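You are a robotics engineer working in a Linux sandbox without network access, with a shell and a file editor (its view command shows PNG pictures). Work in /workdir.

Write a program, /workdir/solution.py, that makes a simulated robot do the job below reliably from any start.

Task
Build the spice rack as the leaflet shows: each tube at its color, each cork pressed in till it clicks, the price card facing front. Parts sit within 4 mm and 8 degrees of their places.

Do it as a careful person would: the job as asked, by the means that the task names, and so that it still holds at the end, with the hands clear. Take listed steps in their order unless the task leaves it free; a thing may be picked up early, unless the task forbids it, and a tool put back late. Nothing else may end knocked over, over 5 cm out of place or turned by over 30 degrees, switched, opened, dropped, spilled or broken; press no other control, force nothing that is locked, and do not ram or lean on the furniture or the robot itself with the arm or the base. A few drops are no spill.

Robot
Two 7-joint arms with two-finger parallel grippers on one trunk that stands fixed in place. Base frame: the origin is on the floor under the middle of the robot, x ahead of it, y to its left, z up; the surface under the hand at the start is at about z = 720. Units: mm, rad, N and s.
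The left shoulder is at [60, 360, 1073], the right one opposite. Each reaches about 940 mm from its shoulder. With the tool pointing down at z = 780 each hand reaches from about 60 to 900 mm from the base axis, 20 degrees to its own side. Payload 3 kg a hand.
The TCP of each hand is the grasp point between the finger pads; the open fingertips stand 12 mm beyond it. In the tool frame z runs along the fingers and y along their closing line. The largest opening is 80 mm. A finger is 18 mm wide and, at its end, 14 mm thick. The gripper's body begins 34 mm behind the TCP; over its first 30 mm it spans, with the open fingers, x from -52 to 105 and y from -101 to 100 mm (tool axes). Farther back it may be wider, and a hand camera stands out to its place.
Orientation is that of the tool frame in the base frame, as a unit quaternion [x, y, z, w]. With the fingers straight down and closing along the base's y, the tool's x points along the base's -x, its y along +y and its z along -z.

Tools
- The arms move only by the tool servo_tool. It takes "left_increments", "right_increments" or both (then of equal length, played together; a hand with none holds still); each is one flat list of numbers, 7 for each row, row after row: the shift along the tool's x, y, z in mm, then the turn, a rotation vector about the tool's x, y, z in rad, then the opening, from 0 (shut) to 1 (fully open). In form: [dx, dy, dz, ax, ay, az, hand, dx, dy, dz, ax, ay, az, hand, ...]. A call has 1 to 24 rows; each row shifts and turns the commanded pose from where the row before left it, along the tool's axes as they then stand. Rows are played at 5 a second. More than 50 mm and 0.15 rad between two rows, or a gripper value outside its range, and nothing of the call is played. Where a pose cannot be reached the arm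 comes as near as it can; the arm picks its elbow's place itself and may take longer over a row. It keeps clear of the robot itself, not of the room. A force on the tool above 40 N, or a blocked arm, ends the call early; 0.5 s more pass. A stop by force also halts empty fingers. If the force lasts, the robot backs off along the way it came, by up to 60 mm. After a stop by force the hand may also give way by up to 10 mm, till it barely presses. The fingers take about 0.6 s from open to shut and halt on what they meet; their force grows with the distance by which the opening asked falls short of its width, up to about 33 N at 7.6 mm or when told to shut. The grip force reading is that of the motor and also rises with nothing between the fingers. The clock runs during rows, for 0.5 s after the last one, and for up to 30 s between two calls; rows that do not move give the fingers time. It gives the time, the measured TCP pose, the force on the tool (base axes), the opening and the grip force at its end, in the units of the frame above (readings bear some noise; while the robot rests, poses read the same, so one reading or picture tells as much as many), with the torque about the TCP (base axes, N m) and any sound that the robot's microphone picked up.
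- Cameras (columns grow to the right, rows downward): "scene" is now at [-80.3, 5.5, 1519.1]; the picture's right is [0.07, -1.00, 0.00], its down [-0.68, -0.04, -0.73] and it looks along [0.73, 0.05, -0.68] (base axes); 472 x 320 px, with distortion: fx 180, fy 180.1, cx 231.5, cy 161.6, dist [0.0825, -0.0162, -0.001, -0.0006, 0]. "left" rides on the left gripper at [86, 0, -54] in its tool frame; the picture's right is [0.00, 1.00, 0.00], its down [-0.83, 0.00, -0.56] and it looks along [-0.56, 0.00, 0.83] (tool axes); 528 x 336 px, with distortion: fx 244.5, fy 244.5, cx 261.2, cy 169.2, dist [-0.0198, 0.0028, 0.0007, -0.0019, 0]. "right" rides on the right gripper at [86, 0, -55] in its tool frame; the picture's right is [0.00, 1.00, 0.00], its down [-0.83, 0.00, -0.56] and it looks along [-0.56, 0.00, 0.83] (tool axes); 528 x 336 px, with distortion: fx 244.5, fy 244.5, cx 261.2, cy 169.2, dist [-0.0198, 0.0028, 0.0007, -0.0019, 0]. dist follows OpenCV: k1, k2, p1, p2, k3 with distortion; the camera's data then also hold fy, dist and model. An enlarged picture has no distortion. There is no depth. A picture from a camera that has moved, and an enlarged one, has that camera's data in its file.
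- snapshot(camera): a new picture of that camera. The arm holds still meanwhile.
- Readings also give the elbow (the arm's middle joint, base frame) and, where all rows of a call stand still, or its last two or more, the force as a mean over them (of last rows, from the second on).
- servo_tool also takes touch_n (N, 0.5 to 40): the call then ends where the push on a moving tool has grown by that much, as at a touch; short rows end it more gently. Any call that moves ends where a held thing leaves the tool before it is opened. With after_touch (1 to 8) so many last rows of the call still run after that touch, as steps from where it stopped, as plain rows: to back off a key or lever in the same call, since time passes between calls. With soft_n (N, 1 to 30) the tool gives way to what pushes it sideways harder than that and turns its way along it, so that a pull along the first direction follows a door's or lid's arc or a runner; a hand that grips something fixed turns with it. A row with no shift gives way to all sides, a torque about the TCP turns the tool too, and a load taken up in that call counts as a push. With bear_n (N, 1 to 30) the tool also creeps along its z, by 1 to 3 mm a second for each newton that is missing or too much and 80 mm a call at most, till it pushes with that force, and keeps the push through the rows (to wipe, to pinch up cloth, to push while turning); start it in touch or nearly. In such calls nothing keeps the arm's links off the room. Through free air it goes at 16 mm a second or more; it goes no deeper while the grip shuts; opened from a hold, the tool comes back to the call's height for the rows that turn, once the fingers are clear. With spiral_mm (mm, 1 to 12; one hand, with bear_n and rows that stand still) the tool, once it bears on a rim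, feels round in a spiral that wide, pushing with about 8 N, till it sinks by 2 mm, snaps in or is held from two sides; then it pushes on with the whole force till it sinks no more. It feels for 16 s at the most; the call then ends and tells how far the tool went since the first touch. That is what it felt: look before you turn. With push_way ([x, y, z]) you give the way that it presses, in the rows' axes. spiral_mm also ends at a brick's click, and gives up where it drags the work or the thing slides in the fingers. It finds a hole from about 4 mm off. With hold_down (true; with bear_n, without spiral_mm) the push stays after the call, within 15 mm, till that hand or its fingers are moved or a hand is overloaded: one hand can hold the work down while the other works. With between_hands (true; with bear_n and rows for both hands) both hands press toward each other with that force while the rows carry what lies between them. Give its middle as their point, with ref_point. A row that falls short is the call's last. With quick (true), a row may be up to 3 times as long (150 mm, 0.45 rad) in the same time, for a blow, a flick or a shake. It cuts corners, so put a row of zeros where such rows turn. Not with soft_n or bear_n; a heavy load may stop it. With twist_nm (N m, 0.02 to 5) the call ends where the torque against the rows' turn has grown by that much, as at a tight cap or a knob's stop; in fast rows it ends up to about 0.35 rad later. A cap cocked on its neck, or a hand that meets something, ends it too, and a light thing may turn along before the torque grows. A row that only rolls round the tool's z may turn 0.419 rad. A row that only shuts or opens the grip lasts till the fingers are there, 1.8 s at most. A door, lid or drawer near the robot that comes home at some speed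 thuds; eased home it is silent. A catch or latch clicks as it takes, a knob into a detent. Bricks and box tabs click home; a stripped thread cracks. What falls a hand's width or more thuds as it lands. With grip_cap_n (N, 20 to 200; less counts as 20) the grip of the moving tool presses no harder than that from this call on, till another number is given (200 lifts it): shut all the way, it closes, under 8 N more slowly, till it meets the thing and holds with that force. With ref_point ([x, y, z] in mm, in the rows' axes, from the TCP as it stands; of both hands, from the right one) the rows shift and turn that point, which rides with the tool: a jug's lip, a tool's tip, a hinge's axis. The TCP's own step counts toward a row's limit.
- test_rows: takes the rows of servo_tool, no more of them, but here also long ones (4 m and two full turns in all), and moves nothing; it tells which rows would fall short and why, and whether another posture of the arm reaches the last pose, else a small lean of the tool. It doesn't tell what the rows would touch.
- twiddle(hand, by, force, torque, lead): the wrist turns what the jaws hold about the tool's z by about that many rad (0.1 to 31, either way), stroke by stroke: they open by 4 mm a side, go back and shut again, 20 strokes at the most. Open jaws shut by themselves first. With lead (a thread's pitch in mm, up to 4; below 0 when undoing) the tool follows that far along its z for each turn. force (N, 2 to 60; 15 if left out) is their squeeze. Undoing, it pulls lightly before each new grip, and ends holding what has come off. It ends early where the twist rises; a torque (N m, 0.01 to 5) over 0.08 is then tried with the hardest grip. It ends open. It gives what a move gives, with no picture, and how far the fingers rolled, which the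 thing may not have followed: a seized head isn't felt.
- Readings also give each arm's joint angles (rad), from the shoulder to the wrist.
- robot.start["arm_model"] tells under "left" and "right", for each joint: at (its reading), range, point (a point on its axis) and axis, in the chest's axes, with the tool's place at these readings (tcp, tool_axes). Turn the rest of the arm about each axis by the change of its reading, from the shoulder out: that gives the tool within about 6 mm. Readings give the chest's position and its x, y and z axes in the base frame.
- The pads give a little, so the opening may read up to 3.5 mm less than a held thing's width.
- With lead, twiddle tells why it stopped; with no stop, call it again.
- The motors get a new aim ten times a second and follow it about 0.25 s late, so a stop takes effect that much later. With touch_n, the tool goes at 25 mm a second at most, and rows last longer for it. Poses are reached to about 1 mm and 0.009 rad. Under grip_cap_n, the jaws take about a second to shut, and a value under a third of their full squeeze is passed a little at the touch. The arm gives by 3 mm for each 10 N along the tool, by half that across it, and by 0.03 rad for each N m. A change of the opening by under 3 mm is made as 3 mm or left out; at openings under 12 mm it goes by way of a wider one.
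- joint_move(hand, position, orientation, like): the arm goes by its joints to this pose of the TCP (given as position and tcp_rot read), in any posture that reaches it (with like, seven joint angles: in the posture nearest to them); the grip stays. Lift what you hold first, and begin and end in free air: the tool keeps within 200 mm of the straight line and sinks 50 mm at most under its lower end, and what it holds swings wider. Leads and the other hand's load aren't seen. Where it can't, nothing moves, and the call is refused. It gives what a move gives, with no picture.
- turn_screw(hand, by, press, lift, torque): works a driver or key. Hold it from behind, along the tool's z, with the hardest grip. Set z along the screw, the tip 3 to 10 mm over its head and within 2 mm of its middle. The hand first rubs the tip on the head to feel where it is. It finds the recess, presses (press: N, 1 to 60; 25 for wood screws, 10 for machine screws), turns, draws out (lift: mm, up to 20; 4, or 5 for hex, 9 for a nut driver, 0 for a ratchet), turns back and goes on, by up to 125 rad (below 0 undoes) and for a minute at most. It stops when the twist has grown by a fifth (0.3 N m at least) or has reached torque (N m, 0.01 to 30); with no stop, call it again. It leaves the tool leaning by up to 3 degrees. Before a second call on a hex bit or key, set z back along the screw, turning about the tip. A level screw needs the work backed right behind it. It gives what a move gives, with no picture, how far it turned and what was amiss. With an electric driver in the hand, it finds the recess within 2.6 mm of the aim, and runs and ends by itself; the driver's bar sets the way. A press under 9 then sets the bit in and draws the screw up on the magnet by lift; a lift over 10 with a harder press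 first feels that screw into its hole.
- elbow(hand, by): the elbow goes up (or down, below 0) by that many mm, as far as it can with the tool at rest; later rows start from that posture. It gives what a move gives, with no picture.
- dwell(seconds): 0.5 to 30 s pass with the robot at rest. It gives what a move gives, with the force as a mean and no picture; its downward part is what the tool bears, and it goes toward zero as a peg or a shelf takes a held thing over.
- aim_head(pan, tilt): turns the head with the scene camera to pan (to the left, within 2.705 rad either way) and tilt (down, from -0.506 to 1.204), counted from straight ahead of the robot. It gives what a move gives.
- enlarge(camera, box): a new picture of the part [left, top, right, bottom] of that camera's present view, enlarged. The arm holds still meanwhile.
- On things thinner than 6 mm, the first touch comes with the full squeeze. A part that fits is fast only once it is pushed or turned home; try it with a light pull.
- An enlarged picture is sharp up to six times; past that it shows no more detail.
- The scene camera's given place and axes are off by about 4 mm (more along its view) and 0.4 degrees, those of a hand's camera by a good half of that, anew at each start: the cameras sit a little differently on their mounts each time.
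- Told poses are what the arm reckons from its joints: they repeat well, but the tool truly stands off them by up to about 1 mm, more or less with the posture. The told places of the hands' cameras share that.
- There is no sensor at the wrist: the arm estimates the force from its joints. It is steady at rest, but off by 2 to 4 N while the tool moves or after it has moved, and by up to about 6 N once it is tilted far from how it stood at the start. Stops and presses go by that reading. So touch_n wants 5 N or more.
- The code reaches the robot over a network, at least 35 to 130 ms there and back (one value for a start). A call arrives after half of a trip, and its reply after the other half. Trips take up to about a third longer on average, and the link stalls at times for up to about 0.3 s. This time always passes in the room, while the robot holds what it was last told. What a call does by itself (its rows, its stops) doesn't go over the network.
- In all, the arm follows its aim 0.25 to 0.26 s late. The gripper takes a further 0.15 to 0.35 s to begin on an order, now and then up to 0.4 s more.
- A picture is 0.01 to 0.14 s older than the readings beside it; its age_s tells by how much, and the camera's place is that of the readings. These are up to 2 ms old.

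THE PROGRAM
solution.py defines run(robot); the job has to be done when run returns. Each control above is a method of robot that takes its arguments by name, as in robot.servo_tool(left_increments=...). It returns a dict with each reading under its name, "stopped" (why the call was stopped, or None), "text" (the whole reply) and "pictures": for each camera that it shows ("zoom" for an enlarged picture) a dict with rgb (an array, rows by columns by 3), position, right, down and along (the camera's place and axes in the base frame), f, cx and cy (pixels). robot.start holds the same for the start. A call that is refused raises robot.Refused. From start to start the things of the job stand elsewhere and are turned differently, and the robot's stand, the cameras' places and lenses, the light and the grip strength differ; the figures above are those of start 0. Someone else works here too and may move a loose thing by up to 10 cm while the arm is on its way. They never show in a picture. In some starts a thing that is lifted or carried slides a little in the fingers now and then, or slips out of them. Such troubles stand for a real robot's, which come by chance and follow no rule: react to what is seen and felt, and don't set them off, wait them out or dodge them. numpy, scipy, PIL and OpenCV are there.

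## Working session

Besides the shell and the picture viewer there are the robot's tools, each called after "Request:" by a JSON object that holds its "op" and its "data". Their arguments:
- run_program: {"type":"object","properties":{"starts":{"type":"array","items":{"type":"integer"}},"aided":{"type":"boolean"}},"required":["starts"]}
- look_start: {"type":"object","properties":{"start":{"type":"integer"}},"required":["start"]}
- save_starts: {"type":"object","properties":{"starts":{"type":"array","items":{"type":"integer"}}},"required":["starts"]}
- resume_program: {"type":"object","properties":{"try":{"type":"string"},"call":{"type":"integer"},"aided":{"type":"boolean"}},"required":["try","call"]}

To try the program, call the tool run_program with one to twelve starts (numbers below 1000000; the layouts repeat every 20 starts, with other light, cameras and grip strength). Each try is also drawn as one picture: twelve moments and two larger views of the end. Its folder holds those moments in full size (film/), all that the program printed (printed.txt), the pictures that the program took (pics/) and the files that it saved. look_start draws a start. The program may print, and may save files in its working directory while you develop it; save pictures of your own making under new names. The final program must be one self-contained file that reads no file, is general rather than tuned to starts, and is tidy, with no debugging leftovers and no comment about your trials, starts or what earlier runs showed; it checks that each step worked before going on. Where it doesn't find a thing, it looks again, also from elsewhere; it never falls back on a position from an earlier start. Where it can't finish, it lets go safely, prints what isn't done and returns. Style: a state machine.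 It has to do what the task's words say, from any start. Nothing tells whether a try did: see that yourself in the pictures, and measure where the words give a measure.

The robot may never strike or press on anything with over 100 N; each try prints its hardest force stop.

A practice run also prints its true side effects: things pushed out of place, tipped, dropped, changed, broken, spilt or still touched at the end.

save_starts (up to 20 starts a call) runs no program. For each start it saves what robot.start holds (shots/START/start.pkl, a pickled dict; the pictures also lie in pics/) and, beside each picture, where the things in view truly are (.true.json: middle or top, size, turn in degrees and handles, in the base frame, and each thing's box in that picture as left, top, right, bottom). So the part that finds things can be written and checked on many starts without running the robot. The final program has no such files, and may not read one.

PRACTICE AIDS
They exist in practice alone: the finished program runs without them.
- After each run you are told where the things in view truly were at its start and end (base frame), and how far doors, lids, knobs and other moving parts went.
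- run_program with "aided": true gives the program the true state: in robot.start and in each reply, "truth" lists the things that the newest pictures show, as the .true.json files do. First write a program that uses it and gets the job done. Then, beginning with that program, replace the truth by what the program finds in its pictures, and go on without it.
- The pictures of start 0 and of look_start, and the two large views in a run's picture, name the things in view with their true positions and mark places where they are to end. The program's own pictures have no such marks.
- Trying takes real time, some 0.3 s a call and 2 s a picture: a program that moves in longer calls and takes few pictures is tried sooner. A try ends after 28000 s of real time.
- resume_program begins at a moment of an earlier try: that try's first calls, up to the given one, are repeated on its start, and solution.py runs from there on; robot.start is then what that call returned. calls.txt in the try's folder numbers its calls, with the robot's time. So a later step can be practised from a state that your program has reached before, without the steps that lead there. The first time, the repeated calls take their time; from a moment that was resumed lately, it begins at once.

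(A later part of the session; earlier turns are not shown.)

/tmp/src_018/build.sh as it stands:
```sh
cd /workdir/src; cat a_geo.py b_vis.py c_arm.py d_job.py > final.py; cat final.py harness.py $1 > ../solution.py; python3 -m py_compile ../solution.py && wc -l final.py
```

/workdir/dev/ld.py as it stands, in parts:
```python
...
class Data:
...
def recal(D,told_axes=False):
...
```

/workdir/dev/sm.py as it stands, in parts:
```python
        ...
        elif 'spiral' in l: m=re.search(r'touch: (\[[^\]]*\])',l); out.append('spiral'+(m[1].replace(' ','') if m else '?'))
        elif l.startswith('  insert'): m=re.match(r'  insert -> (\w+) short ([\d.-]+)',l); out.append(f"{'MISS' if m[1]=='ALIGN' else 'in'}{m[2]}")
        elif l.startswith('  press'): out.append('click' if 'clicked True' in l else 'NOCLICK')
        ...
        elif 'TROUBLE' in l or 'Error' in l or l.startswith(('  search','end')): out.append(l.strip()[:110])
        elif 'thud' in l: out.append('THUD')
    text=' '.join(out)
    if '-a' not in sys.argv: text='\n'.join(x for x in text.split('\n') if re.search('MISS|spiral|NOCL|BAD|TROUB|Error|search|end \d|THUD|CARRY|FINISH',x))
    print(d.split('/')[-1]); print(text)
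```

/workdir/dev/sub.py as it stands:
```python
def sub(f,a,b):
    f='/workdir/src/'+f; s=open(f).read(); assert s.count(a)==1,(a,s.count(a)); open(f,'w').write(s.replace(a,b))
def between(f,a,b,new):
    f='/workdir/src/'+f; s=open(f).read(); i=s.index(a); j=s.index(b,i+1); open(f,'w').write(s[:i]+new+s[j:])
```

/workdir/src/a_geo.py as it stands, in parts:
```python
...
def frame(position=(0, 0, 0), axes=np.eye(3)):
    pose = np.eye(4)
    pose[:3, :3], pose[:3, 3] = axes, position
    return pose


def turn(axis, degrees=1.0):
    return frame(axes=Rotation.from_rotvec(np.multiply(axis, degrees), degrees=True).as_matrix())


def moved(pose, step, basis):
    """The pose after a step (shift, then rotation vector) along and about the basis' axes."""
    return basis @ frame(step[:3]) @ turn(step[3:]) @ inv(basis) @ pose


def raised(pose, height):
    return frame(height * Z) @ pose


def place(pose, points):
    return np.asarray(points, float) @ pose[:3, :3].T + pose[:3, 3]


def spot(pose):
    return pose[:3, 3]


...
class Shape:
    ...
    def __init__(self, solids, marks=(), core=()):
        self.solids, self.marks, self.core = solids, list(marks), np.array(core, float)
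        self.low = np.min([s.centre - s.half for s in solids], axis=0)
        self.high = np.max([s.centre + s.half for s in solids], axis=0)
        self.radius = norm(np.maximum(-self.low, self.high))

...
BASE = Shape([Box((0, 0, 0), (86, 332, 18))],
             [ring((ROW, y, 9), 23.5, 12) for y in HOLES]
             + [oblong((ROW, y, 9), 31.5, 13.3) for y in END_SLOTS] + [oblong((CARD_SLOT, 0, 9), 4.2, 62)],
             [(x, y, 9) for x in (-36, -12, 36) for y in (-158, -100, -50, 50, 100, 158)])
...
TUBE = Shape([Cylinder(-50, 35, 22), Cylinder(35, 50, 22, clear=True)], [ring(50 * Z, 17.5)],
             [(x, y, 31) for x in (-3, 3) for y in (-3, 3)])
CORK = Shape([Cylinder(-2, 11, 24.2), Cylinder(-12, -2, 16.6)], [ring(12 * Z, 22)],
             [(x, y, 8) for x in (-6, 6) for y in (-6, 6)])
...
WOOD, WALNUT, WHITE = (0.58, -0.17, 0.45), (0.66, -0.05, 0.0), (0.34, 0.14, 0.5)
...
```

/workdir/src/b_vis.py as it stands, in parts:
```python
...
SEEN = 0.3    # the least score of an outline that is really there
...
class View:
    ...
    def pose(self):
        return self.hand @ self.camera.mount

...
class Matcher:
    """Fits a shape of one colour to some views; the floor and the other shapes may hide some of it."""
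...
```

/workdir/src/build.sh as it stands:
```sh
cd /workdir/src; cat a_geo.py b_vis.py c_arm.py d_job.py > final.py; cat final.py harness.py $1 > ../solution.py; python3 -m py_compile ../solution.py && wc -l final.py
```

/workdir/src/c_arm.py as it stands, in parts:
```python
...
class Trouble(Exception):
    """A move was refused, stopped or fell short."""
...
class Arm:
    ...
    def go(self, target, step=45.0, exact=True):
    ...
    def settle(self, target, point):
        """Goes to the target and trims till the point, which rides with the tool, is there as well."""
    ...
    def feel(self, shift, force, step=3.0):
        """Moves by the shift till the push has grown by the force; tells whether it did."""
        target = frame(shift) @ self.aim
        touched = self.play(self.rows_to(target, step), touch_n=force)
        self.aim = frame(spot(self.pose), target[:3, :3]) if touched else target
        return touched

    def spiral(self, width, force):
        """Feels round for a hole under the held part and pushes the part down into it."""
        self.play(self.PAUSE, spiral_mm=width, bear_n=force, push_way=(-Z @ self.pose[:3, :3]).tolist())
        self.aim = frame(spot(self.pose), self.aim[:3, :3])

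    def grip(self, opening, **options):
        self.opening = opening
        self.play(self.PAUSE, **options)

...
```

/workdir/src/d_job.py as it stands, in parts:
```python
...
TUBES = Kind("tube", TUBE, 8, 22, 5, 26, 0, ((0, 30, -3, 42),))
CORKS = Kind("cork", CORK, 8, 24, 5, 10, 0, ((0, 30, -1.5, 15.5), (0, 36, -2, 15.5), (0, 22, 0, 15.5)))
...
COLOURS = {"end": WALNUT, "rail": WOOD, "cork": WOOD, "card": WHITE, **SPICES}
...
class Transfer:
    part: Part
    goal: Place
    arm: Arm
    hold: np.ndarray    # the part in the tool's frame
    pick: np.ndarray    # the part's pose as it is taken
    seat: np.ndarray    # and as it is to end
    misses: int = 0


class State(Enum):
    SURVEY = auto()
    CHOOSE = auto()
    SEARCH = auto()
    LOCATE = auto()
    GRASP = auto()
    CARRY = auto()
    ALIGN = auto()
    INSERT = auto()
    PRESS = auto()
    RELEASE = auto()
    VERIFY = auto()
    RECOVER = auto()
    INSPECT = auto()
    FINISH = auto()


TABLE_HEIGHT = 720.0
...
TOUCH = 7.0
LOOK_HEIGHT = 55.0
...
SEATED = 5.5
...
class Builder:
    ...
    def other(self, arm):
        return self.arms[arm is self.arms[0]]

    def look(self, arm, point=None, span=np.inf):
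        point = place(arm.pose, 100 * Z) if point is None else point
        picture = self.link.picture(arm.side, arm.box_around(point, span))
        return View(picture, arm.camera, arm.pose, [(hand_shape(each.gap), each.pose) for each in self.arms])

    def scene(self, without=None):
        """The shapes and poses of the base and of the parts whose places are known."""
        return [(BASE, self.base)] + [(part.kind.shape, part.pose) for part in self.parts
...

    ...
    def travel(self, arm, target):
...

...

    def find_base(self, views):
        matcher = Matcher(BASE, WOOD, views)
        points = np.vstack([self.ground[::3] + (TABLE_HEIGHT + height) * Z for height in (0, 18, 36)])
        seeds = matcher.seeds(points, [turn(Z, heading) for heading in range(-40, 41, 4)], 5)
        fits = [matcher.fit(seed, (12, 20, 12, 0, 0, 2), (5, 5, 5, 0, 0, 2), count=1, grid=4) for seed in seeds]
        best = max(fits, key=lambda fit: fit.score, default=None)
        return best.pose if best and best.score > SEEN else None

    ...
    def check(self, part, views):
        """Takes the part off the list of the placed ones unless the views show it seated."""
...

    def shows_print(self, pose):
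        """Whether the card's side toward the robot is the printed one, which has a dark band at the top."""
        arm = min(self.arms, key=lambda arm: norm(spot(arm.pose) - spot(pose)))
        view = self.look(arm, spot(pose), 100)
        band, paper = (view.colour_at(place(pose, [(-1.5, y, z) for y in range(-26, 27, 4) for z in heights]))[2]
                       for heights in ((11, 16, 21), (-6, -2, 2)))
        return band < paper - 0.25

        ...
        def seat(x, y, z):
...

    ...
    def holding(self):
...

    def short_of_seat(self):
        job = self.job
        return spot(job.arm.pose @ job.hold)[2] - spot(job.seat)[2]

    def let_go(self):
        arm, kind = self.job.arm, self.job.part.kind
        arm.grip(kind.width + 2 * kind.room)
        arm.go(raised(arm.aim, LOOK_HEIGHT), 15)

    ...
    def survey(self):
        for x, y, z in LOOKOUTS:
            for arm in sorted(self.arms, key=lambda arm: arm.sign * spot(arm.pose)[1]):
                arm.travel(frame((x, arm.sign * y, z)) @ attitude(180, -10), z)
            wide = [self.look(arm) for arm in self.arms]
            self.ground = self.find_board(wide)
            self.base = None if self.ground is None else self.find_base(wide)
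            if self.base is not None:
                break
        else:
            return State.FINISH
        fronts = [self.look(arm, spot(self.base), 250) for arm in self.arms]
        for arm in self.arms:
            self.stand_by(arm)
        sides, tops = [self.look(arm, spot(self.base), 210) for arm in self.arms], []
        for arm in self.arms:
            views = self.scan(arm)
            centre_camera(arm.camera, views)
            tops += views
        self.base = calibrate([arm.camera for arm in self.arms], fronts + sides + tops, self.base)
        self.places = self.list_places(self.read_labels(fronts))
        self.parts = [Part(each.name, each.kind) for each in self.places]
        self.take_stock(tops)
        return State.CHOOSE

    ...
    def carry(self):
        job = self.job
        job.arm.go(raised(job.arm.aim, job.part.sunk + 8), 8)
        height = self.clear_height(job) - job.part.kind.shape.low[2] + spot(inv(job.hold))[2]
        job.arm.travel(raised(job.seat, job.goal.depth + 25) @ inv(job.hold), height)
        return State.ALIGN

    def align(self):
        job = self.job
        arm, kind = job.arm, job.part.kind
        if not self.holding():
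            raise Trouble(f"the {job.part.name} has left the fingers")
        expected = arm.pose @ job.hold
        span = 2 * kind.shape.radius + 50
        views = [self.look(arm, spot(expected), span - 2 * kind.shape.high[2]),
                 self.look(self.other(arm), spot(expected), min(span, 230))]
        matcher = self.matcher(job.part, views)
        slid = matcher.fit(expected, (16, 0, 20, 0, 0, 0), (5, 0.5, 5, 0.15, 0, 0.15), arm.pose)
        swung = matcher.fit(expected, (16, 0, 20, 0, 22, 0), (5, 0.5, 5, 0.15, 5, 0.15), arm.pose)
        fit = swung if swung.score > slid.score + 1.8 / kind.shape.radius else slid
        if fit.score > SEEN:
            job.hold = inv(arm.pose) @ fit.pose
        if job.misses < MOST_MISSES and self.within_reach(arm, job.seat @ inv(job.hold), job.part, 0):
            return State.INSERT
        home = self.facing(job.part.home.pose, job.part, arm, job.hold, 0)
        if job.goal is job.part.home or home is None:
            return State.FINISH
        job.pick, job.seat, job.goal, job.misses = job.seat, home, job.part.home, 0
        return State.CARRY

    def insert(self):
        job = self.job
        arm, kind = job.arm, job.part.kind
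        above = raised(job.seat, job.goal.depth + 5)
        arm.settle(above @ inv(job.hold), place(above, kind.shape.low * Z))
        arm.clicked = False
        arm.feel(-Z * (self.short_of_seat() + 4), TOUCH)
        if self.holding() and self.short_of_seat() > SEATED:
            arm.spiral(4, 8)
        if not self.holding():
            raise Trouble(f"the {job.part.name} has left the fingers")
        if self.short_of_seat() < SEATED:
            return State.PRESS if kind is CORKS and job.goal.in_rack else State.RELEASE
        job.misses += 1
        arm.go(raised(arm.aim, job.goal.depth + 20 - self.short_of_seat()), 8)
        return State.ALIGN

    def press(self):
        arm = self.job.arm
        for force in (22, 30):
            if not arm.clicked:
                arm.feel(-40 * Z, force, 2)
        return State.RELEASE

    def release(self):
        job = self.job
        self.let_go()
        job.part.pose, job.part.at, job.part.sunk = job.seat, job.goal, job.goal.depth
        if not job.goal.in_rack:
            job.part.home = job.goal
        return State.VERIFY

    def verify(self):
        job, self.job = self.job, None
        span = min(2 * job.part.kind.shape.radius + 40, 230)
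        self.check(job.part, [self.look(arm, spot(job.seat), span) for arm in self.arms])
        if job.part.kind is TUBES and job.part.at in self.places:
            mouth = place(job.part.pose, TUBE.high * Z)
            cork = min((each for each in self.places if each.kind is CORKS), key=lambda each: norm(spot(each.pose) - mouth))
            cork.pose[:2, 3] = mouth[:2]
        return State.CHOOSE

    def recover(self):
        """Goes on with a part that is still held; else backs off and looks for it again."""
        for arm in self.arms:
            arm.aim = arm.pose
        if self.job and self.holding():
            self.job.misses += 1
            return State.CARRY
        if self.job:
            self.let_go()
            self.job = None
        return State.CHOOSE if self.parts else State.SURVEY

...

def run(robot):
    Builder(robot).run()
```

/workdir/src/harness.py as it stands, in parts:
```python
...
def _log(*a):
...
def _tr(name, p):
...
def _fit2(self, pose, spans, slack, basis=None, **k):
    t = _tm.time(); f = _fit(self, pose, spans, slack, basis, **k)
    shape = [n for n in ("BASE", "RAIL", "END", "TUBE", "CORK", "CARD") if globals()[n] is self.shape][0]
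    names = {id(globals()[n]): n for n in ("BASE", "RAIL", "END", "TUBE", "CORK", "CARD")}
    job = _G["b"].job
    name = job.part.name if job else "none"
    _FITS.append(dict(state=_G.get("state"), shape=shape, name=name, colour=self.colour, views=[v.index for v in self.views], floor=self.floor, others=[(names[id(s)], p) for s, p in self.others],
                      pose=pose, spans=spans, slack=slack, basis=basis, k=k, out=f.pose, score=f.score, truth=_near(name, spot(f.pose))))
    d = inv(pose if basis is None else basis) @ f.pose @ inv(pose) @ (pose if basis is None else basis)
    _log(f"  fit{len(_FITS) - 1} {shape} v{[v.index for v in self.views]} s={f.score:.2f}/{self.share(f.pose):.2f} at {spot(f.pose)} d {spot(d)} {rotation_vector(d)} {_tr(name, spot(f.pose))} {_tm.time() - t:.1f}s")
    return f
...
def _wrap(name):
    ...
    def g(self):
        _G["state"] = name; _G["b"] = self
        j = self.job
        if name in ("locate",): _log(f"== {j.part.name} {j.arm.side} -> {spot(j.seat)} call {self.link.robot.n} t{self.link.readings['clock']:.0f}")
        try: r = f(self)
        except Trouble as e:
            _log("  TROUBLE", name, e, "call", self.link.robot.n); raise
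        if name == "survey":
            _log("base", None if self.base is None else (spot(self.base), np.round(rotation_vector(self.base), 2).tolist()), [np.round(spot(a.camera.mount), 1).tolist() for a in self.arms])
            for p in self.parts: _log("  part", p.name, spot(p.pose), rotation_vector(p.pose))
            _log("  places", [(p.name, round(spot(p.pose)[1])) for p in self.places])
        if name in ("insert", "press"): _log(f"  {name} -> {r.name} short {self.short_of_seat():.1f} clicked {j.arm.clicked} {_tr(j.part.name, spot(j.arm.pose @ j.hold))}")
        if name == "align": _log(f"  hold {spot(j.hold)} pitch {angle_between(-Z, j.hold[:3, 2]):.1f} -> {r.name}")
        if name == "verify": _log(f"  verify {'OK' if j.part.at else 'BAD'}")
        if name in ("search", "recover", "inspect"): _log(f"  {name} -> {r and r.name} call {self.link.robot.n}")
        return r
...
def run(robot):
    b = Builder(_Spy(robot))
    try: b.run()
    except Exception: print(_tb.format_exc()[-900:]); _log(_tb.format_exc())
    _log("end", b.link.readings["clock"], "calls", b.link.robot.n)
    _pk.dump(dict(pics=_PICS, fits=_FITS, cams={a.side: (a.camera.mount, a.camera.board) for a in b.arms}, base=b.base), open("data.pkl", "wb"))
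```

View /tmp/a.png

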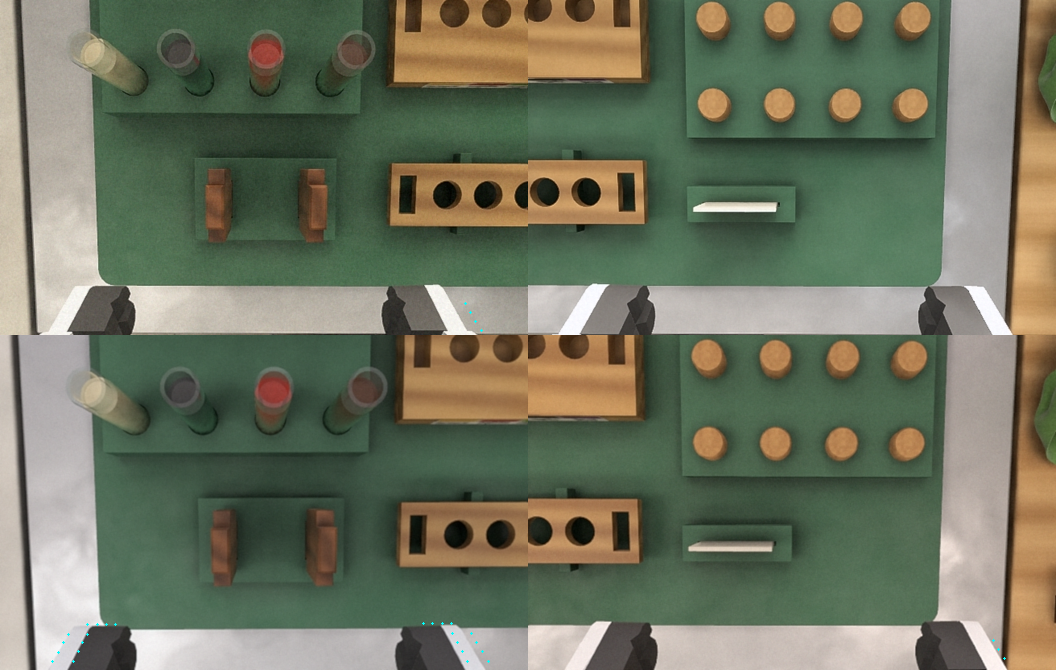

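```bash
cd /workdir; cat > /tmp/e.py <<'E'
exec(open('/workdir/dev/sub.py').read())
sub('d_job.py','''    RELEASE = auto()
''','''    RELEASE = auto()
    TAMP = auto()
''')
sub('d_job.py','''    misses: int = 0

''','''    misses: int = 0

    @property
    def corking(self):
        return self.part.kind is CORKS and self.goal.in_rack

    @property
    def held_pose(self):
        return self.arm.pose @ self.hold

''')
sub('d_job.py','''    def shows_print(self''','''    def measure_hold(self, job, views):
        """Finds how the part lies in the fingers: it may have slid between the pads, or swung as well."""
        hand, matcher = job.arm.pose, self.matcher(job.part, views)
        slid = matcher.fit(job.held_pose, (16, 0, 20, 0, 0, 0), (5, 0.5, 5, 0.15, 0, 0.15), hand)
        swung = matcher.fit(job.held_pose, (16, 0, 20, 0, 22, 0), (5, 0.5, 5, 0.15, 5, 0.15), hand)
        fit = swung if swung.score > slid.score + 1.8 / job.part.kind.shape.radius else slid
        if fit.score > SEEN:
            job.hold = inv(hand) @ fit.pose

    def follow_rack(self, job, views):
        """Keeps track of the rack, which stands loose; tells how far it has moved."""
        held = [(job.part.kind.shape, job.held_pose)]
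        near = (6, 6, 0, 0, 0, 1), (2, 2, 0, 0, 0, 0.3)
        views = views + [self.look(self.other(job.arm), spot(self.base), 210)]
        fit = Matcher(BASE, WOOD, views, others=self.scene()[1:] + held).fit(self.base, *near, count=2)
        if fit.score < SEEN:
            wide = [self.look(arm) for arm in self.arms]
            found = self.find_base(wide, [spot(self.base)[2]], 0)
            fit = fit if found is None else Matcher(BASE, WOOD, wide + views, others=held).fit(found, *near)
        distance = norm(place(fit.pose, BASE.core) - place(self.base, BASE.core), axis=1).max()
        if fit.score < SEEN or distance < 2:
            return 0.0
        change = fit.pose @ inv(self.base)
        for each in self.places + [part for part in self.parts if part.at in self.places]:
            each.pose = change @ each.pose
        self.base, job.seat = fit.pose, change @ job.seat
        return distance

    def find_mouth(self, job, views):
        """Puts the cork's seat over the mouth of its tube, which leans a little in the rack."""
        tube = min((part for part in self.parts if part.kind is TUBES and part.at in self.places),
                   key=lambda part: norm(spot(part.pose) - spot(job.seat)))
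        others = self.scene(tube)[1:] + [(CORK, job.held_pose)]
        matcher = Matcher(TUBE, COLOURS[tube.name], views, spot(tube.at.pose)[2] + 26, others)
        fit = matcher.fit(tube.at.pose, (4, 4, 0, 0, 0, 0), (3, 3, 0.7, 0, 0, 0), grid=1)
        if fit.score > SEEN:
            job.goal.pose[:2, 3] = job.seat[:2, 3] = spot(fit.pose)[:2]

    def shows_print(self''')
between('d_job.py','    def find_base(','        best = max(fits','''    def find_base(self, views, heights, rise):
        """The base's pose, its middle within the rise of one of the heights; None if it isn't seen."""
        matcher = Matcher(BASE, WOOD, views)
        points = np.vstack([self.ground[::3] + height * Z for height in heights])
        seeds = matcher.seeds(points, [turn(Z, heading) for heading in range(-40, 41, 4)], 5)
        fits = [matcher.fit(seed, (12, 20, rise, 0, 0, 2), (5, 5, rise / 2, 0, 0, 2), count=1, grid=4) for seed in seeds]
''')
sub('d_job.py','self.find_base(wide)','self.find_base(wide, TABLE_HEIGHT + np.array([0, 18, 36]), 12)')
sub('d_job.py','''        job = self.job
        return spot(job.arm.pose @ job.hold)[2] - spot(job.seat)[2]
''','''        return spot(self.job.held_pose)[2] - spot(self.job.seat)[2]
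''')
sub('d_job.py','''    def let_go(self):''','''    def press_till_click(self):
        for force in (22, 30):
            if not self.job.arm.clicked:
                self.job.arm.feel(-40 * Z, force, 2)

    def let_go(self):''')
between('d_job.py','        job.arm.travel(raised(job.seat, job.goal.depth + 25)','        if job.misses < MOST','''        clear_of_mouth = frame(-15 * job.corking * X)
        job.arm.travel(raised(job.seat, job.goal.depth + 25) @ clear_of_mouth @ inv(job.hold), height)
        return State.ALIGN

    def align(self):
        job = self.job
        arm, shape = job.arm, job.part.kind.shape
        if not self.holding():
            raise Trouble(f"the {job.part.name} has left the fingers")
        centre, span = spot(job.held_pose) - 12 * job.corking * Z, 2 * shape.radius + 50
        views = [self.look(arm, centre, span - 2 * shape.high[2]),
                 self.look(self.other(arm), centre, min(span + 20 * job.corking, 230))]
        self.measure_hold(job, views)
        if job.goal.in_rack and self.follow_rack(job, views) > 6:
            return State.CARRY
        if job.corking:
            self.find_mouth(job, views)
''')
between('d_job.py','    def insert(self)','    def recover(self)','''    def insert(self):
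        job = self.job
        arm, kind = job.arm, job.part.kind
        nudge = place(turn(Z, 140 * (job.misses + 2 * job.goal.attempts)), 0.6 * job.misses * X)
        above = frame(nudge) @ raised(job.seat, job.goal.depth + 5)
        arm.settle(above @ inv(job.hold), place(above, kind.shape.low * Z))
        arm.clicked = False
        arm.feel(-Z * (self.short_of_seat() + 4), TOUCH)
        if self.holding() and self.short_of_seat() > SEATED and not job.corking:
            arm.spiral(4, 8)
        if not self.holding():
            raise Trouble(f"the {job.part.name} has left the fingers")
        if self.short_of_seat() < SEATED:
            return State.PRESS if job.corking else State.RELEASE
        job.misses += 1
        arm.go(raised(arm.aim, job.goal.depth + 5 - self.short_of_seat()), 8)
        return State.CARRY

    def press(self):
        self.press_till_click()
        return State.RELEASE

    def release(self):
        job = self.job
        self.let_go()
        job.part.pose, job.part.at, job.part.sunk = job.seat, job.goal, job.goal.depth
        if not job.goal.in_rack:
            job.part.home = job.goal
        return State.TAMP if job.corking and not job.arm.clicked else State.VERIFY

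    def tamp(self):
        """Presses a cork that hasn't clicked yet with the shut fingertips."""
        arm = self.job.arm
        arm.grip(0)
        arm.go(frame(place(self.job.seat, 45 * Z), arm.aim[:3, :3]))
        self.press_till_click()
        arm.go(raised(arm.aim, LOOK_HEIGHT), 15)
        arm.grip(arm.FULL_GAP / 2)
        if not arm.clicked:
            print("a cork was pressed in, but no click was heard")
        return State.VERIFY

    def verify(self):
        job, self.job = self.job, None
        span = min(2 * job.part.kind.shape.radius + 40, 230)
        self.check(job.part, [self.look(arm, spot(job.seat), span) for arm in self.arms])
        return State.CHOOSE

''')
sub('harness.py','''for n in ("BASE", "RAIL", "END", "TUBE", "CORK", "CARD") if''','''for n in ("BASE", "RAIL", "END", "TUBE", "CORK", "CARD", "FINGERTIPS") if''')
sub('harness.py','''        if name == "verify":''','''        if name == "tamp": _log(f"  tamp clicked {j.arm.clicked}")
        if name == "verify":''')
sub('harness.py','''def run(robot):''','''_follow = Builder.follow_rack
def _follow2(self, *a):
    d = _follow(self, *a)
    if d: _log(f"  RACK moved {d:.1f} to {spot(self.base)} {_tr('base', spot(self.base))}")
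    return d
Builder.follow_rack = _follow2
def run(robot):''')
E
python3 /tmp/e.py; sh src/build.sh; grep -n "clear_of_mouth" src/d_job.py
python3 - <<'E'
s=open('/workdir/dev/sm.py').read()
s=s.replace("        elif 'thud' in l","        elif l.startswith('  RACK'): out.append('RACK'+l.split()[2])\n        elif l.startswith('  tamp'): out.append('TAMP'+l.split()[2])\n        elif 'thud' in l").replace("'MISS' if m[1]=='ALIGN'","'MISS' if m[1] in('ALIGN','CARRY')").replace("'MISS|spiral","'RACK|MISS|spiral")
open('/workdir/dev/sm.py','w').write(s)
E
cat > /tmp/a.py <<'E'
exec(open('/workdir/dev/ld.py').read())
np.set_printoptions(precision=1)
for run in ('018_start9','018_start10'):
    D=Data(run); recal(D); print(run,spot(D.base))
    for k,f in enumerate(D.fits):
        if f['state']!='align' or f['spans'][4] or f['shape']=='CORK' and k%3 or k>100: continue
        m=D.matcher(k); M=Matcher(BASE,WOOD,m.views,others=list(m.others)+[(m.shape,f['out'])])
        b=M.fit(D.base,(6,6,0,0,0,1),(2,2,0,0,0,.3),count=2); a=M.fit(frame((30,20,0))@D.base,(6,6,0,0,0,1),(2,2,0,0,0,.3),count=2)
        print(f['shape'][:2],spot(b.pose)[:2]-spot(D.base)[:2],f"{b.score:.2f} {a.score:.2f}",end='; ')
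    print()
E
python3 /tmp/a.py
```

```text
1245 final.py
473:        clear_of_mouth = frame(-15 * job.corking * X)
474:        job.arm.travel(raised(job.seat, job.goal.depth + 25) @ clear_of_mouth @ inv(job.hold), height)
018_start9 [812.2  69.3 738.1]
EN [-0.6  0.9] 0.80 0.19; EN [-0.5  1. ] 0.85 0.14; RA [-0.9 -0.4] 0.75 0.28; TU [-2.   1.6] 0.38 0.16; TU [-0.4  0.7] 0.44 0.06; TU [ 0.3 -0. ] 0.53 0.04; TU [ 0.1 -0. ] 0.62 0.04; TU [ 0.2 -0. ] 0.58 0.05; TU [0.1 2. ] 0.50 0.08; TU [0.1 4. ] 0.51 0.08; TU [ 0.4 -0. ] 0.48 0.07; CO [-2.6  1.3] 0.65 0.36; CO [0.2 1. ] 0.58 0.10; CO [0.7 1.2] 0.56 0.04; 
018_start10 [812.4  70.7 737.3]
EN [-1.4 -0.8] 0.82 0.18; EN [-2.2  0.1] 0.85 0.12; RA [-1.2 -1.8] 0.81 0.33; TU [-6. -6.] 0.00 0.17; TU [-1.7  1.1] 0.50 0.04; TU [-0.3 -0.1] 0.60 0.03; TU [-0.1 -0.2] 0.67 0.01; TU [0.  0.4] 0.63 0.02; TU [0.2 2. ] 0.50 0.03; TU [ 0.5 -2. ] 0.48 0.03; TU [ 1.7 -0.9] 0.50 0.02; CO [0.2 0.9] 0.65 0.37; CO [0.4 0.5] 0.54 0.07; CO [-0.1 -4.7] 0.57 0.05; 
```

```bash
cd /workdir; sed -i 's/if fit.score < SEEN or distance < 2:/if fit.score < SEEN or distance < 3:/' src/d_job.py; sh src/build.sh; python3 -m pyflakes src/final.py 2>&1 | head
```

```text
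1245 final.py
python3.13: No module named pyflakes
```

Request:
{"op": "run_program", "data": {"starts": [11,12,13,14,15,16], "aided": true}}

```text
start 11: the program ran to its end; ended at 31 s after 20 calls; force stops 0; side effects: none; picture: runs/021_start11/film.png
truly, at the start (base frame, mm): dark rack end middle [672.0, 305.0, 767.0], turned -90.0 degrees; dark rack end middle [672.0, 375.0, 767.0], turned -90.0 degrees; holed rack rail middle [677.0, 70.0, 745.0], turned -90.0 degrees; yellow turmeric tube middle [857.0, 393.0, 779.0], turned -90.0 degrees; red paprika tube middle [767.0, 341.0, 779.0], turned -90.0 degrees; green matcha tube middle [857.0, 289.0, 779.0], turned -90.0 degrees; cream garlic tube middle [767.0, 445.0, 779.0], turned -90.0 degrees; brown cacao tube middle [767.0, 289.0, 779.0], turned -90.0 degrees; pink rock salt tube middle [857.0, 341.0, 779.0], turned -90.0 degrees; black nigella tube middle [767.0, 393.0, 779.0], turned -90.0 degrees; purple beet tube middle [857.0, 445.0, 779.0], turned -90.0 degrees; spice price card middle [667.0, -175.0, 754.0], turned -90.0 degrees; cork stopper middle [747.0, -155.0, 744.0], turned 90.0 degrees; cork stopper middle [747.0, -207.0, 744.0], turned 90.0 degrees; cork stopper middle [747.0, -259.0, 744.0], turned 90.0 degrees; cork stopper middle [747.0, -311.0, 744.0], turned 90.0 degrees
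truly, at the end (base frame, mm): dark rack end middle [672.0, 305.0, 767.0], turned -90.0 degrees; dark rack end middle [672.0, 375.0, 767.0], turned -90.0 degrees; holed rack rail middle [677.0, 70.0, 745.0], turned -90.0 degrees; yellow turmeric tube middle [857.0, 393.0, 779.0], turned -90.0 degrees; red paprika tube middle [767.0, 341.0, 779.0], turned -90.0 degrees; green matcha tube middle [857.0, 289.0, 779.0], turned -90.0 degrees; cream garlic tube middle [767.0, 445.0, 779.0], turned -90.0 degrees; brown cacao tube middle [767.0, 289.0, 779.0], turned -90.0 degrees; pink rock salt tube middle [857.0, 341.0, 779.0], turned -90.0 degrees; black nigella tube middle [767.0, 393.0, 779.0], turned -90.0 degrees; purple beet tube middle [857.0, 445.0, 779.0], turned -90.0 degrees; spice price card middle [667.0, -175.0, 754.0], turned -90.0 degrees; cork stopper middle [747.0, -155.0, 744.0], turned 90.0 degrees; cork stopper middle [747.0, -207.0, 744.0], turned 90.0 degrees; cork stopper middle [747.0, -259.0, 744.0], turned 90.0 degrees; cork stopper middle [747.0, -311.0, 744.0], turned 90.0 degrees
, (5, 5, 5, 0, 0, 0), grid=1)
            ~~~~~~~~~~~~~~~~~~~~~~~~~~~~~~~~~~~~~^^^^^^^^^^^^^^^^^^^^^^^^^^^^^^^^^^^^^^^^^^^^^^^^^^^^^^^^^^^
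  File "solution.py", line 1304, in _fit2
    _log(f"  fit{len(_FITS) - 1} {shape} v{[v.index for v in self.views]} s={f.score:.2f}/{self.share(f.pose):.2f} at {spot(f.pose)} d {spot(d)} {rotation_vector(d)} {_tr(name, spot(f.pose))} {_tm.time() - t:.1f}s")
                                                                                           ~~~~~~~~~~^^^^^^^^
  File "solution.py", line 405, in share
    core = place(pose, self.shape.core)
  File "solution.py", line 44, in place
    return np.asarray(points, float) @ pose[:3, :3].T + pose[:3, 3]
           ~~~~~~~~~~~~~~~~~~~~~~~~~~^~~~~~~~~~~~~~~~
ValueError: matmul: Input operand 1 has a mismatch in its core dimension 0, with gufunc signature (n?,k),(k,m?)->(n?,m?) (size 3 is different from 0)

start 12: the program ran to its end; ended at 29 s after 19 calls; force stops 0; side effects: none; picture: runs/021_start12/film.png
truly, at the start (base frame, mm): dark rack end middle [672.0, 305.0, 767.0], turned -90.0 degrees; dark rack end middle [672.0, 375.0, 767.0], turned -90.0 degrees; holed rack rail middle [677.0, 70.0, 745.0], turned -90.0 degrees; yellow turmeric tube middle [857.0, 393.0, 779.0], turned -90.0 degrees; red paprika tube middle [767.0, 341.0, 779.0], turned -90.0 degrees; green matcha tube middle [857.0, 289.0, 779.0], turned -90.0 degrees; cream garlic tube middle [767.0, 445.0, 779.0], turned -90.0 degrees; brown cacao tube middle [767.0, 289.0, 779.0], turned -90.0 degrees; pink rock salt tube middle [857.0, 341.0, 779.0], turned -90.0 degrees; black nigella tube middle [767.0, 393.0, 779.0], turned -90.0 degrees; purple beet tube middle [857.0, 445.0, 779.0], turned -90.0 degrees; spice price card middle [667.0, -175.0, 754.0], turned -90.0 degrees; cork stopper middle [747.0, -155.0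, 744.0], turned 90.0 degrees; cork stopper middle [747.0, -207.0, 744.0], turned 90.0 degrees; cork stopper middle [747.0, -259.0, 744.0], turned 90.0 degrees; cork stopper middle [747.0, -311.0, 744.0], turned 90.0 degrees
truly, at the end (base frame, mm): dark rack end middle [672.0, 305.0, 767.0], turned -90.0 degrees; dark rack end middle [672.0, 375.0, 767.0], turned -90.0 degrees; holed rack rail middle [677.0, 70.0, 745.0], turned -90.0 degrees; yellow turmeric tube middle [857.0, 393.0, 779.0], turned -90.0 degrees; red paprika tube middle [767.0, 341.0, 779.0], turned -90.0 degrees; green matcha tube middle [857.0, 289.0, 779.0], turned -90.0 degrees; cream garlic tube middle [767.0, 445.0, 779.0], turned -90.0 degrees; brown cacao tube middle [767.0, 289.0, 779.0], turned -90.0 degrees; pink rock salt tube middle [857.0, 341.0, 779.0], turned -90.0 degrees; black nigella tube middle [767.0, 393.0, 779.0], turned -90.0 degrees; purple beet tube middle [857.0, 445.0, 779.0], turned -90.0 degrees; spice price card middle [667.0, -175.0, 754.0], turned -90.0 degrees; cork stopper middle [747.0, -155.0, 744.0], turned 90.0 degrees; cork stopper middle [747.0, -207.0, 744.0], turned 90.0 degrees; cork stopper middle [747.0, -259.0, 744.0], turned 90.0 degrees; cork stopper middle [747.0, -311.0, 744.0], turned 90.0 degrees
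, (5, 5, 5, 0, 0, 0), grid=1)
            ~~~~~~~~~~~~~~~~~~~~~~~~~~~~~~~~~~~~~^^^^^^^^^^^^^^^^^^^^^^^^^^^^^^^^^^^^^^^^^^^^^^^^^^^^^^^^^^^
  File "solution.py", line 1304, in _fit2
    _log(f"  fit{len(_FITS) - 1} {shape} v{[v.index for v in self.views]} s={f.score:.2f}/{self.share(f.pose):.2f} at {spot(f.pose)} d {spot(d)} {rotation_vector(d)} {_tr(name, spot(f.pose))} {_tm.time() - t:.1f}s")
                                                                                           ~~~~~~~~~~^^^^^^^^
  File "solution.py", line 405, in share
    core = place(pose, self.shape.core)
  File "solution.py", line 44, in place
    return np.asarray(points, float) @ pose[:3, :3].T + pose[:3, 3]
           ~~~~~~~~~~~~~~~~~~~~~~~~~~^~~~~~~~~~~~~~~~
ValueError: matmul: Input operand 1 has a mismatch in its core dimension 0, with gufunc signature (n?,k),(k,m?)->(n?,m?) (size 3 is different from 0)

start 13: the program ran to its end; ended at 35 s after 21 calls; force stops 0; side effects: none; picture: runs/021_start13/film.png
truly, at the start (base frame, mm): dark rack end middle [672.0, 305.0, 767.0], turned -90.0 degrees; dark rack end middle [672.0, 375.0, 767.0], turned -90.0 degrees; holed rack rail middle [677.0, 70.0, 745.0], turned -90.0 degrees; yellow turmeric tube middle [857.0, 393.0, 779.0], turned -90.0 degrees; red paprika tube middle [767.0, 341.0, 779.0], turned -90.0 degrees; green matcha tube middle [857.0, 289.0, 779.0], turned -90.0 degrees; cream garlic tube middle [767.0, 445.0, 779.0], turned -90.0 degrees; brown cacao tube middle [767.0, 289.0, 779.0], turned -90.0 degrees; pink rock salt tube middle [857.0, 341.0, 779.0], turned -90.0 degrees; black nigella tube middle [767.0, 393.0, 779.0], turned -90.0 degrees; purple beet tube middle [857.0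, 445.0, 779.0], turned -90.0 degrees; spice price card middle [667.0, -175.0, 754.0], turned -90.0 degrees; cork stopper middle [747.0, -155.0, 744.0], turned 90.0 degrees; cork stopper middle [747.0, -207.0, 744.0], turned 90.0 degrees; cork stopper middle [747.0, -259.0, 744.0], turned 90.0 degrees; cork stopper middle [747.0, -311.0, 744.0], turned 90.0 degrees
truly, at the end (base frame, mm): dark rack end middle [672.0, 305.0, 767.0], turned -90.0 degrees; dark rack end middle [672.0, 375.0, 767.0], turned -90.0 degrees; holed rack rail middle [677.0, 70.0, 745.0], turned -90.0 degrees; yellow turmeric tube middle [857.0, 393.0, 779.0], turned -90.0 degrees; red paprika tube middle [767.0, 341.0, 779.0], turned -90.0 degrees; green matcha tube middle [857.0, 289.0, 779.0], turned -90.0 degrees; cream garlic tube middle [767.0, 445.0, 779.0], turned -90.0 degrees; brown cacao tube middle [767.0, 289.0, 779.0], turned -90.0 degrees; pink rock salt tube middle [857.0, 341.0, 779.0], turned -90.0 degrees; black nigella tube middle [767.0, 393.0, 779.0], turned -90.0 degrees; purple beet tube middle [857.0, 445.0, 779.0], turned -90.0 degrees; spice price card middle [667.0, -175.0, 754.0], turned -90.0 degrees; cork stopper middle [747.0, -155.0, 744.0], turned 90.0 degrees; cork stopper middle [747.0, -207.0, 744.0], turned 90.0 degrees; cork stopper middle [747.0, -259.0, 744.0], turned 90.0 degrees; cork stopper middle [747.0, -311.0, 744.0], turned 90.0 degrees
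, (5, 5, 5, 0, 0, 0), grid=1)
            ~~~~~~~~~~~~~~~~~~~~~~~~~~~~~~~~~~~~~^^^^^^^^^^^^^^^^^^^^^^^^^^^^^^^^^^^^^^^^^^^^^^^^^^^^^^^^^^^
  File "solution.py", line 1304, in _fit2
    _log(f"  fit{len(_FITS) - 1} {shape} v{[v.index for v in self.views]} s={f.score:.2f}/{self.share(f.pose):.2f} at {spot(f.pose)} d {spot(d)} {rotation_vector(d)} {_tr(name, spot(f.pose))} {_tm.time() - t:.1f}s")
                                                                                           ~~~~~~~~~~^^^^^^^^
  File "solution.py", line 405, in share
    core = place(pose, self.shape.core)
  File "solution.py", line 44, in place
    return np.asarray(points, float) @ pose[:3, :3].T + pose[:3, 3]
           ~~~~~~~~~~~~~~~~~~~~~~~~~~^~~~~~~~~~~~~~~~
ValueError: matmul: Input operand 1 has a mismatch in its core dimension 0, with gufunc signature (n?,k),(k,m?)->(n?,m?) (size 3 is different from 0)

start 14: the program ran to its end; ended at 33 s after 20 calls; force stops 0; side effects: none; picture: runs/021_start14/film.png
truly, at the start (base frame, mm): dark rack end middle [672.0, 305.0, 767.0], turned -90.0 degrees; dark rack end middle [672.0, 375.0, 767.0], turned -90.0 degrees; holed rack rail middle [677.0, 70.0, 745.0], turned -90.0 degrees; yellow turmeric tube middle [857.0, 393.0, 779.0], turned -90.0 degrees; red paprika tube middle [767.0, 341.0, 779.0], turned -90.0 degrees; green matcha tube middle [857.0, 289.0, 779.0], turned -90.0 degrees; cream garlic tube middle [767.0, 445.0, 779.0], turned -90.0 degrees; brown cacao tube middle [767.0, 289.0, 779.0], turned -90.0 degrees; pink rock salt tube middle [857.0, 341.0, 779.0], turned -90.0 degrees; black nigella tube middle [767.0, 393.0, 779.0], turned -90.0 degrees; purple beet tube middle [857.0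, 445.0, 779.0], turned -90.0 degrees; spice price card middle [667.0, -175.0, 754.0], turned -90.0 degrees; cork stopper middle [747.0, -155.0, 744.0], turned 90.0 degrees; cork stopper middle [747.0, -207.0, 744.0], turned 90.0 degrees; cork stopper middle [747.0, -259.0, 744.0], turned 90.0 degrees; cork stopper middle [747.0, -311.0, 744.0], turned 90.0 degrees
truly, at the end (base frame, mm): dark rack end middle [672.0, 305.0, 767.0], turned -90.0 degrees; dark rack end middle [672.0, 375.0, 767.0], turned -90.0 degrees; holed rack rail middle [677.0, 70.0, 745.0], turned -90.0 degrees; yellow turmeric tube middle [857.0, 393.0, 779.0], turned -90.0 degrees; red paprika tube middle [767.0, 341.0, 779.0], turned -90.0 degrees; green matcha tube middle [857.0, 289.0, 779.0], turned -90.0 degrees; cream garlic tube middle [767.0, 445.0, 779.0], turned -90.0 degrees; brown cacao tube middle [767.0, 289.0, 779.0], turned -90.0 degrees; pink rock salt tube middle [857.0, 341.0, 779.0], turned -90.0 degrees; black nigella tube middle [767.0, 393.0, 779.0], turned -90.0 degrees; purple beet tube middle [857.0, 445.0, 779.0], turned -90.0 degrees; spice price card middle [667.0, -175.0, 754.0], turned -90.0 degrees; cork stopper middle [747.0, -155.0, 744.0], turned 90.0 degrees; cork stopper middle [747.0, -207.0, 744.0], turned 90.0 degrees; cork stopper middle [747.0, -259.0, 744.0], turned 90.0 degrees; cork stopper middle [747.0, -311.0, 744.0], turned 90.0 degrees
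, (5, 5, 5, 0, 0, 0), grid=1)
            ~~~~~~~~~~~~~~~~~~~~~~~~~~~~~~~~~~~~~^^^^^^^^^^^^^^^^^^^^^^^^^^^^^^^^^^^^^^^^^^^^^^^^^^^^^^^^^^^
  File "solution.py", line 1304, in _fit2
    _log(f"  fit{len(_FITS) - 1} {shape} v{[v.index for v in self.views]} s={f.score:.2f}/{self.share(f.pose):.2f} at {spot(f.pose)} d {spot(d)} {rotation_vector(d)} {_tr(name, spot(f.pose))} {_tm.time() - t:.1f}s")
                                                                                           ~~~~~~~~~~^^^^^^^^
  File "solution.py", line 405, in share
    core = place(pose, self.shape.core)
  File "solution.py", line 44, in place
    return np.asarray(points, float) @ pose[:3, :3].T + pose[:3, 3]
           ~~~~~~~~~~~~~~~~~~~~~~~~~~^~~~~~~~~~~~~~~~
ValueError: matmul: Input operand 1 has a mismatch in its core dimension 0, with gufunc signature (n?,k),(k,m?)->(n?,m?) (size 3 is different from 0)

start 15: the program ran to its end; ended at 35 s after 21 calls; force stops 0; side effects: none; picture: runs/021_start15/film.png
truly, at the start (base frame, mm): dark rack end middle [672.0, 305.0, 767.0], turned -90.0 degrees; dark rack end middle [672.0, 375.0, 767.0], turned -90.0 degrees; holed rack rail middle [677.0, 70.0, 745.0], turned -90.0 degrees; yellow turmeric tube middle [857.0, 393.0, 779.0], turned -90.0 degrees; red paprika tube middle [767.0, 341.0, 779.0], turned -90.0 degrees; green matcha tube middle [857.0, 289.0, 779.0], turned -90.0 degrees; cream garlic tube middle [767.0, 445.0, 779.0], turned -90.0 degrees; brown cacao tube middle [767.0, 289.0, 779.0], turned -90.0 degrees; pink rock salt tube middle [857.0, 341.0, 779.0], turned -90.0 degrees; black nigella tube middle [767.0, 393.0, 779.0], turned -90.0 degrees; purple beet tube middle [857.0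, 445.0, 779.0], turned -90.0 degrees; spice price card middle [667.0, -175.0, 754.0], turned -90.0 degrees; cork stopper middle [747.0, -155.0, 744.0], turned 90.0 degrees; cork stopper middle [747.0, -207.0, 744.0], turned 90.0 degrees; cork stopper middle [747.0, -259.0, 744.0], turned 90.0 degrees; cork stopper middle [747.0, -311.0, 744.0], turned 90.0 degrees
truly, at the end (base frame, mm): dark rack end middle [672.0, 305.0, 767.0], turned -90.0 degrees; dark rack end middle [672.0, 375.0, 767.0], turned -90.0 degrees; holed rack rail middle [677.0, 70.0, 745.0], turned -90.0 degrees; yellow turmeric tube middle [857.0, 393.0, 779.0], turned -90.0 degrees; red paprika tube middle [767.0, 341.0, 779.0], turned -90.0 degrees; green matcha tube middle [857.0, 289.0, 779.0], turned -90.0 degrees; cream garlic tube middle [767.0, 445.0, 779.0], turned -90.0 degrees; brown cacao tube middle [767.0, 289.0, 779.0], turned -90.0 degrees; pink rock salt tube middle [857.0, 341.0, 779.0], turned -90.0 degrees; black nigella tube middle [767.0, 393.0, 779.0], turned -90.0 degrees; purple beet tube middle [857.0, 445.0, 779.0], turned -90.0 degrees; spice price card middle [667.0, -175.0, 754.0], turned -90.0 degrees; cork stopper middle [747.0, -155.0, 744.0], turned 90.0 degrees; cork stopper middle [747.0, -207.0, 744.0], turned 90.0 degrees; cork stopper middle [747.0, -259.0, 744.0], turned 90.0 degrees; cork stopper middle [747.0, -311.0, 744.0], turned 90.0 degrees
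, (5, 5, 5, 0, 0, 0), grid=1)
            ~~~~~~~~~~~~~~~~~~~~~~~~~~~~~~~~~~~~~^^^^^^^^^^^^^^^^^^^^^^^^^^^^^^^^^^^^^^^^^^^^^^^^^^^^^^^^^^^
  File "solution.py", line 1304, in _fit2
    _log(f"  fit{len(_FITS) - 1} {shape} v{[v.index for v in self.views]} s={f.score:.2f}/{self.share(f.pose):.2f} at {spot(f.pose)} d {spot(d)} {rotation_vector(d)} {_tr(name, spot(f.pose))} {_tm.time() - t:.1f}s")
                                                                                           ~~~~~~~~~~^^^^^^^^
  File "solution.py", line 405, in share
    core = place(pose, self.shape.core)
  File "solution.py", line 44, in place
    return np.asarray(points, float) @ pose[:3, :3].T + pose[:3, 3]
           ~~~~~~~~~~~~~~~~~~~~~~~~~~^~~~~~~~~~~~~~~~
ValueError: matmul: Input operand 1 has a mismatch in its core dimension 0, with gufunc signature (n?,k),(k,m?)->(n?,m?) (size 3 is different from 0)

start 16: the program ran to its end; ended at 32 s after 19 calls; force stops 0; side effects: none; picture: runs/021_start16/film.png
truly, at the start (base frame, mm): dark rack end middle [672.0, 305.0, 767.0], turned -90.0 degrees; dark rack end middle [672.0, 375.0, 767.0], turned -90.0 degrees; holed rack rail middle [677.0, 70.0, 745.0], turned -90.0 degrees; yellow turmeric tube middle [857.0, 393.0, 779.0], turned -90.0 degrees; red paprika tube middle [767.0, 341.0, 779.0], turned -90.0 degrees; green matcha tube middle [857.0, 289.0, 779.0], turned -90.0 degrees; cream garlic tube middle [767.0, 445.0, 779.0], turned -90.0 degrees; brown cacao tube middle [767.0, 289.0, 779.0], turned -90.0 degrees; pink rock salt tube middle [857.0, 341.0, 779.0], turned -90.0 degrees; black nigella tube middle [767.0, 393.0, 779.0], turned -90.0 degrees; purple beet tube middle [857.0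, 445.0, 779.0], turned -90.0 degrees; spice price card middle [667.0, -175.0, 754.0], turned -90.0 degrees; cork stopper middle [747.0, -155.0, 744.0], turned 90.0 degrees; cork stopper middle [747.0, -207.0, 744.0], turned 90.0 degrees; cork stopper middle [747.0, -259.0, 744.0], turned 90.0 degrees; cork stopper middle [747.0, -311.0, 744.0], turned 90.0 degrees
truly, at the end (base frame, mm): dark rack end middle [672.0, 305.0, 767.0], turned -90.0 degrees; dark rack end middle [672.0, 375.0, 767.0], turned -90.0 degrees; holed rack rail middle [677.0, 70.0, 745.0], turned -90.0 degrees; yellow turmeric tube middle [857.0, 393.0, 779.0], turned -90.0 degrees; red paprika tube middle [767.0, 341.0, 779.0], turned -90.0 degrees; green matcha tube middle [857.0, 289.0, 779.0], turned -90.0 degrees; cream garlic tube middle [767.0, 445.0, 779.0], turned -90.0 degrees; brown cacao tube middle [767.0, 289.0, 779.0], turned -90.0 degrees; pink rock salt tube middle [857.0, 341.0, 779.0], turned -90.0 degrees; black nigella tube middle [767.0, 393.0, 779.0], turned -90.0 degrees; purple beet tube middle [857.0, 445.0, 779.0], turned -90.0 degrees; spice price card middle [667.0, -175.0, 754.0], turned -90.0 degrees; cork stopper middle [747.0, -155.0, 744.0], turned 90.0 degrees; cork stopper middle [747.0, -207.0, 744.0], turned 90.0 degrees; cork stopper middle [747.0, -259.0, 744.0], turned 90.0 degrees; cork stopper middle [747.0, -311.0, 744.0], turned 90.0 degrees
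, (5, 5, 5, 0, 0, 0), grid=1)
            ~~~~~~~~~~~~~~~~~~~~~~~~~~~~~~~~~~~~~^^^^^^^^^^^^^^^^^^^^^^^^^^^^^^^^^^^^^^^^^^^^^^^^^^^^^^^^^^^
  File "solution.py", line 1304, in _fit2
    _log(f"  fit{len(_FITS) - 1} {shape} v{[v.index for v in self.views]} s={f.score:.2f}/{self.share(f.pose):.2f} at {spot(f.pose)} d {spot(d)} {rotation_vector(d)} {_tr(name, spot(f.pose))} {_tm.time() - t:.1f}s")
                                                                                           ~~~~~~~~~~^^^^^^^^
  File "solution.py", line 405, in share
    core = place(pose, self.shape.core)
  File "solution.py", line 44, in place
    return np.asarray(points, float) @ pose[:3, :3].T + pose[:3, 3]
           ~~~~~~~~~~~~~~~~~~~~~~~~~~^~~~~~~~~~~~~~~~
ValueError: matmul: Input operand 1 has a mismatch in its core dimension 0, with gufunc signature (n?,k),(k,m?)->(n?,m?) (size 3 is different from 0)
```

```bash
cd /workdir; sed -i 's/np.array(core, float)$/np.reshape(core, (-1, 3))/' src/a_geo.py; sed -i 's/print(_tb.format_exc()\[-900:\])/print(_tb.format_exc()[-120:])/' src/harness.py; sh src/build.sh; grep -n "reshape(core" src/a_geo.py
```

```text
1245 final.py
155:        self.solids, self.marks, self.core = solids, list(marks), np.reshape(core, (-1, 3))
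```

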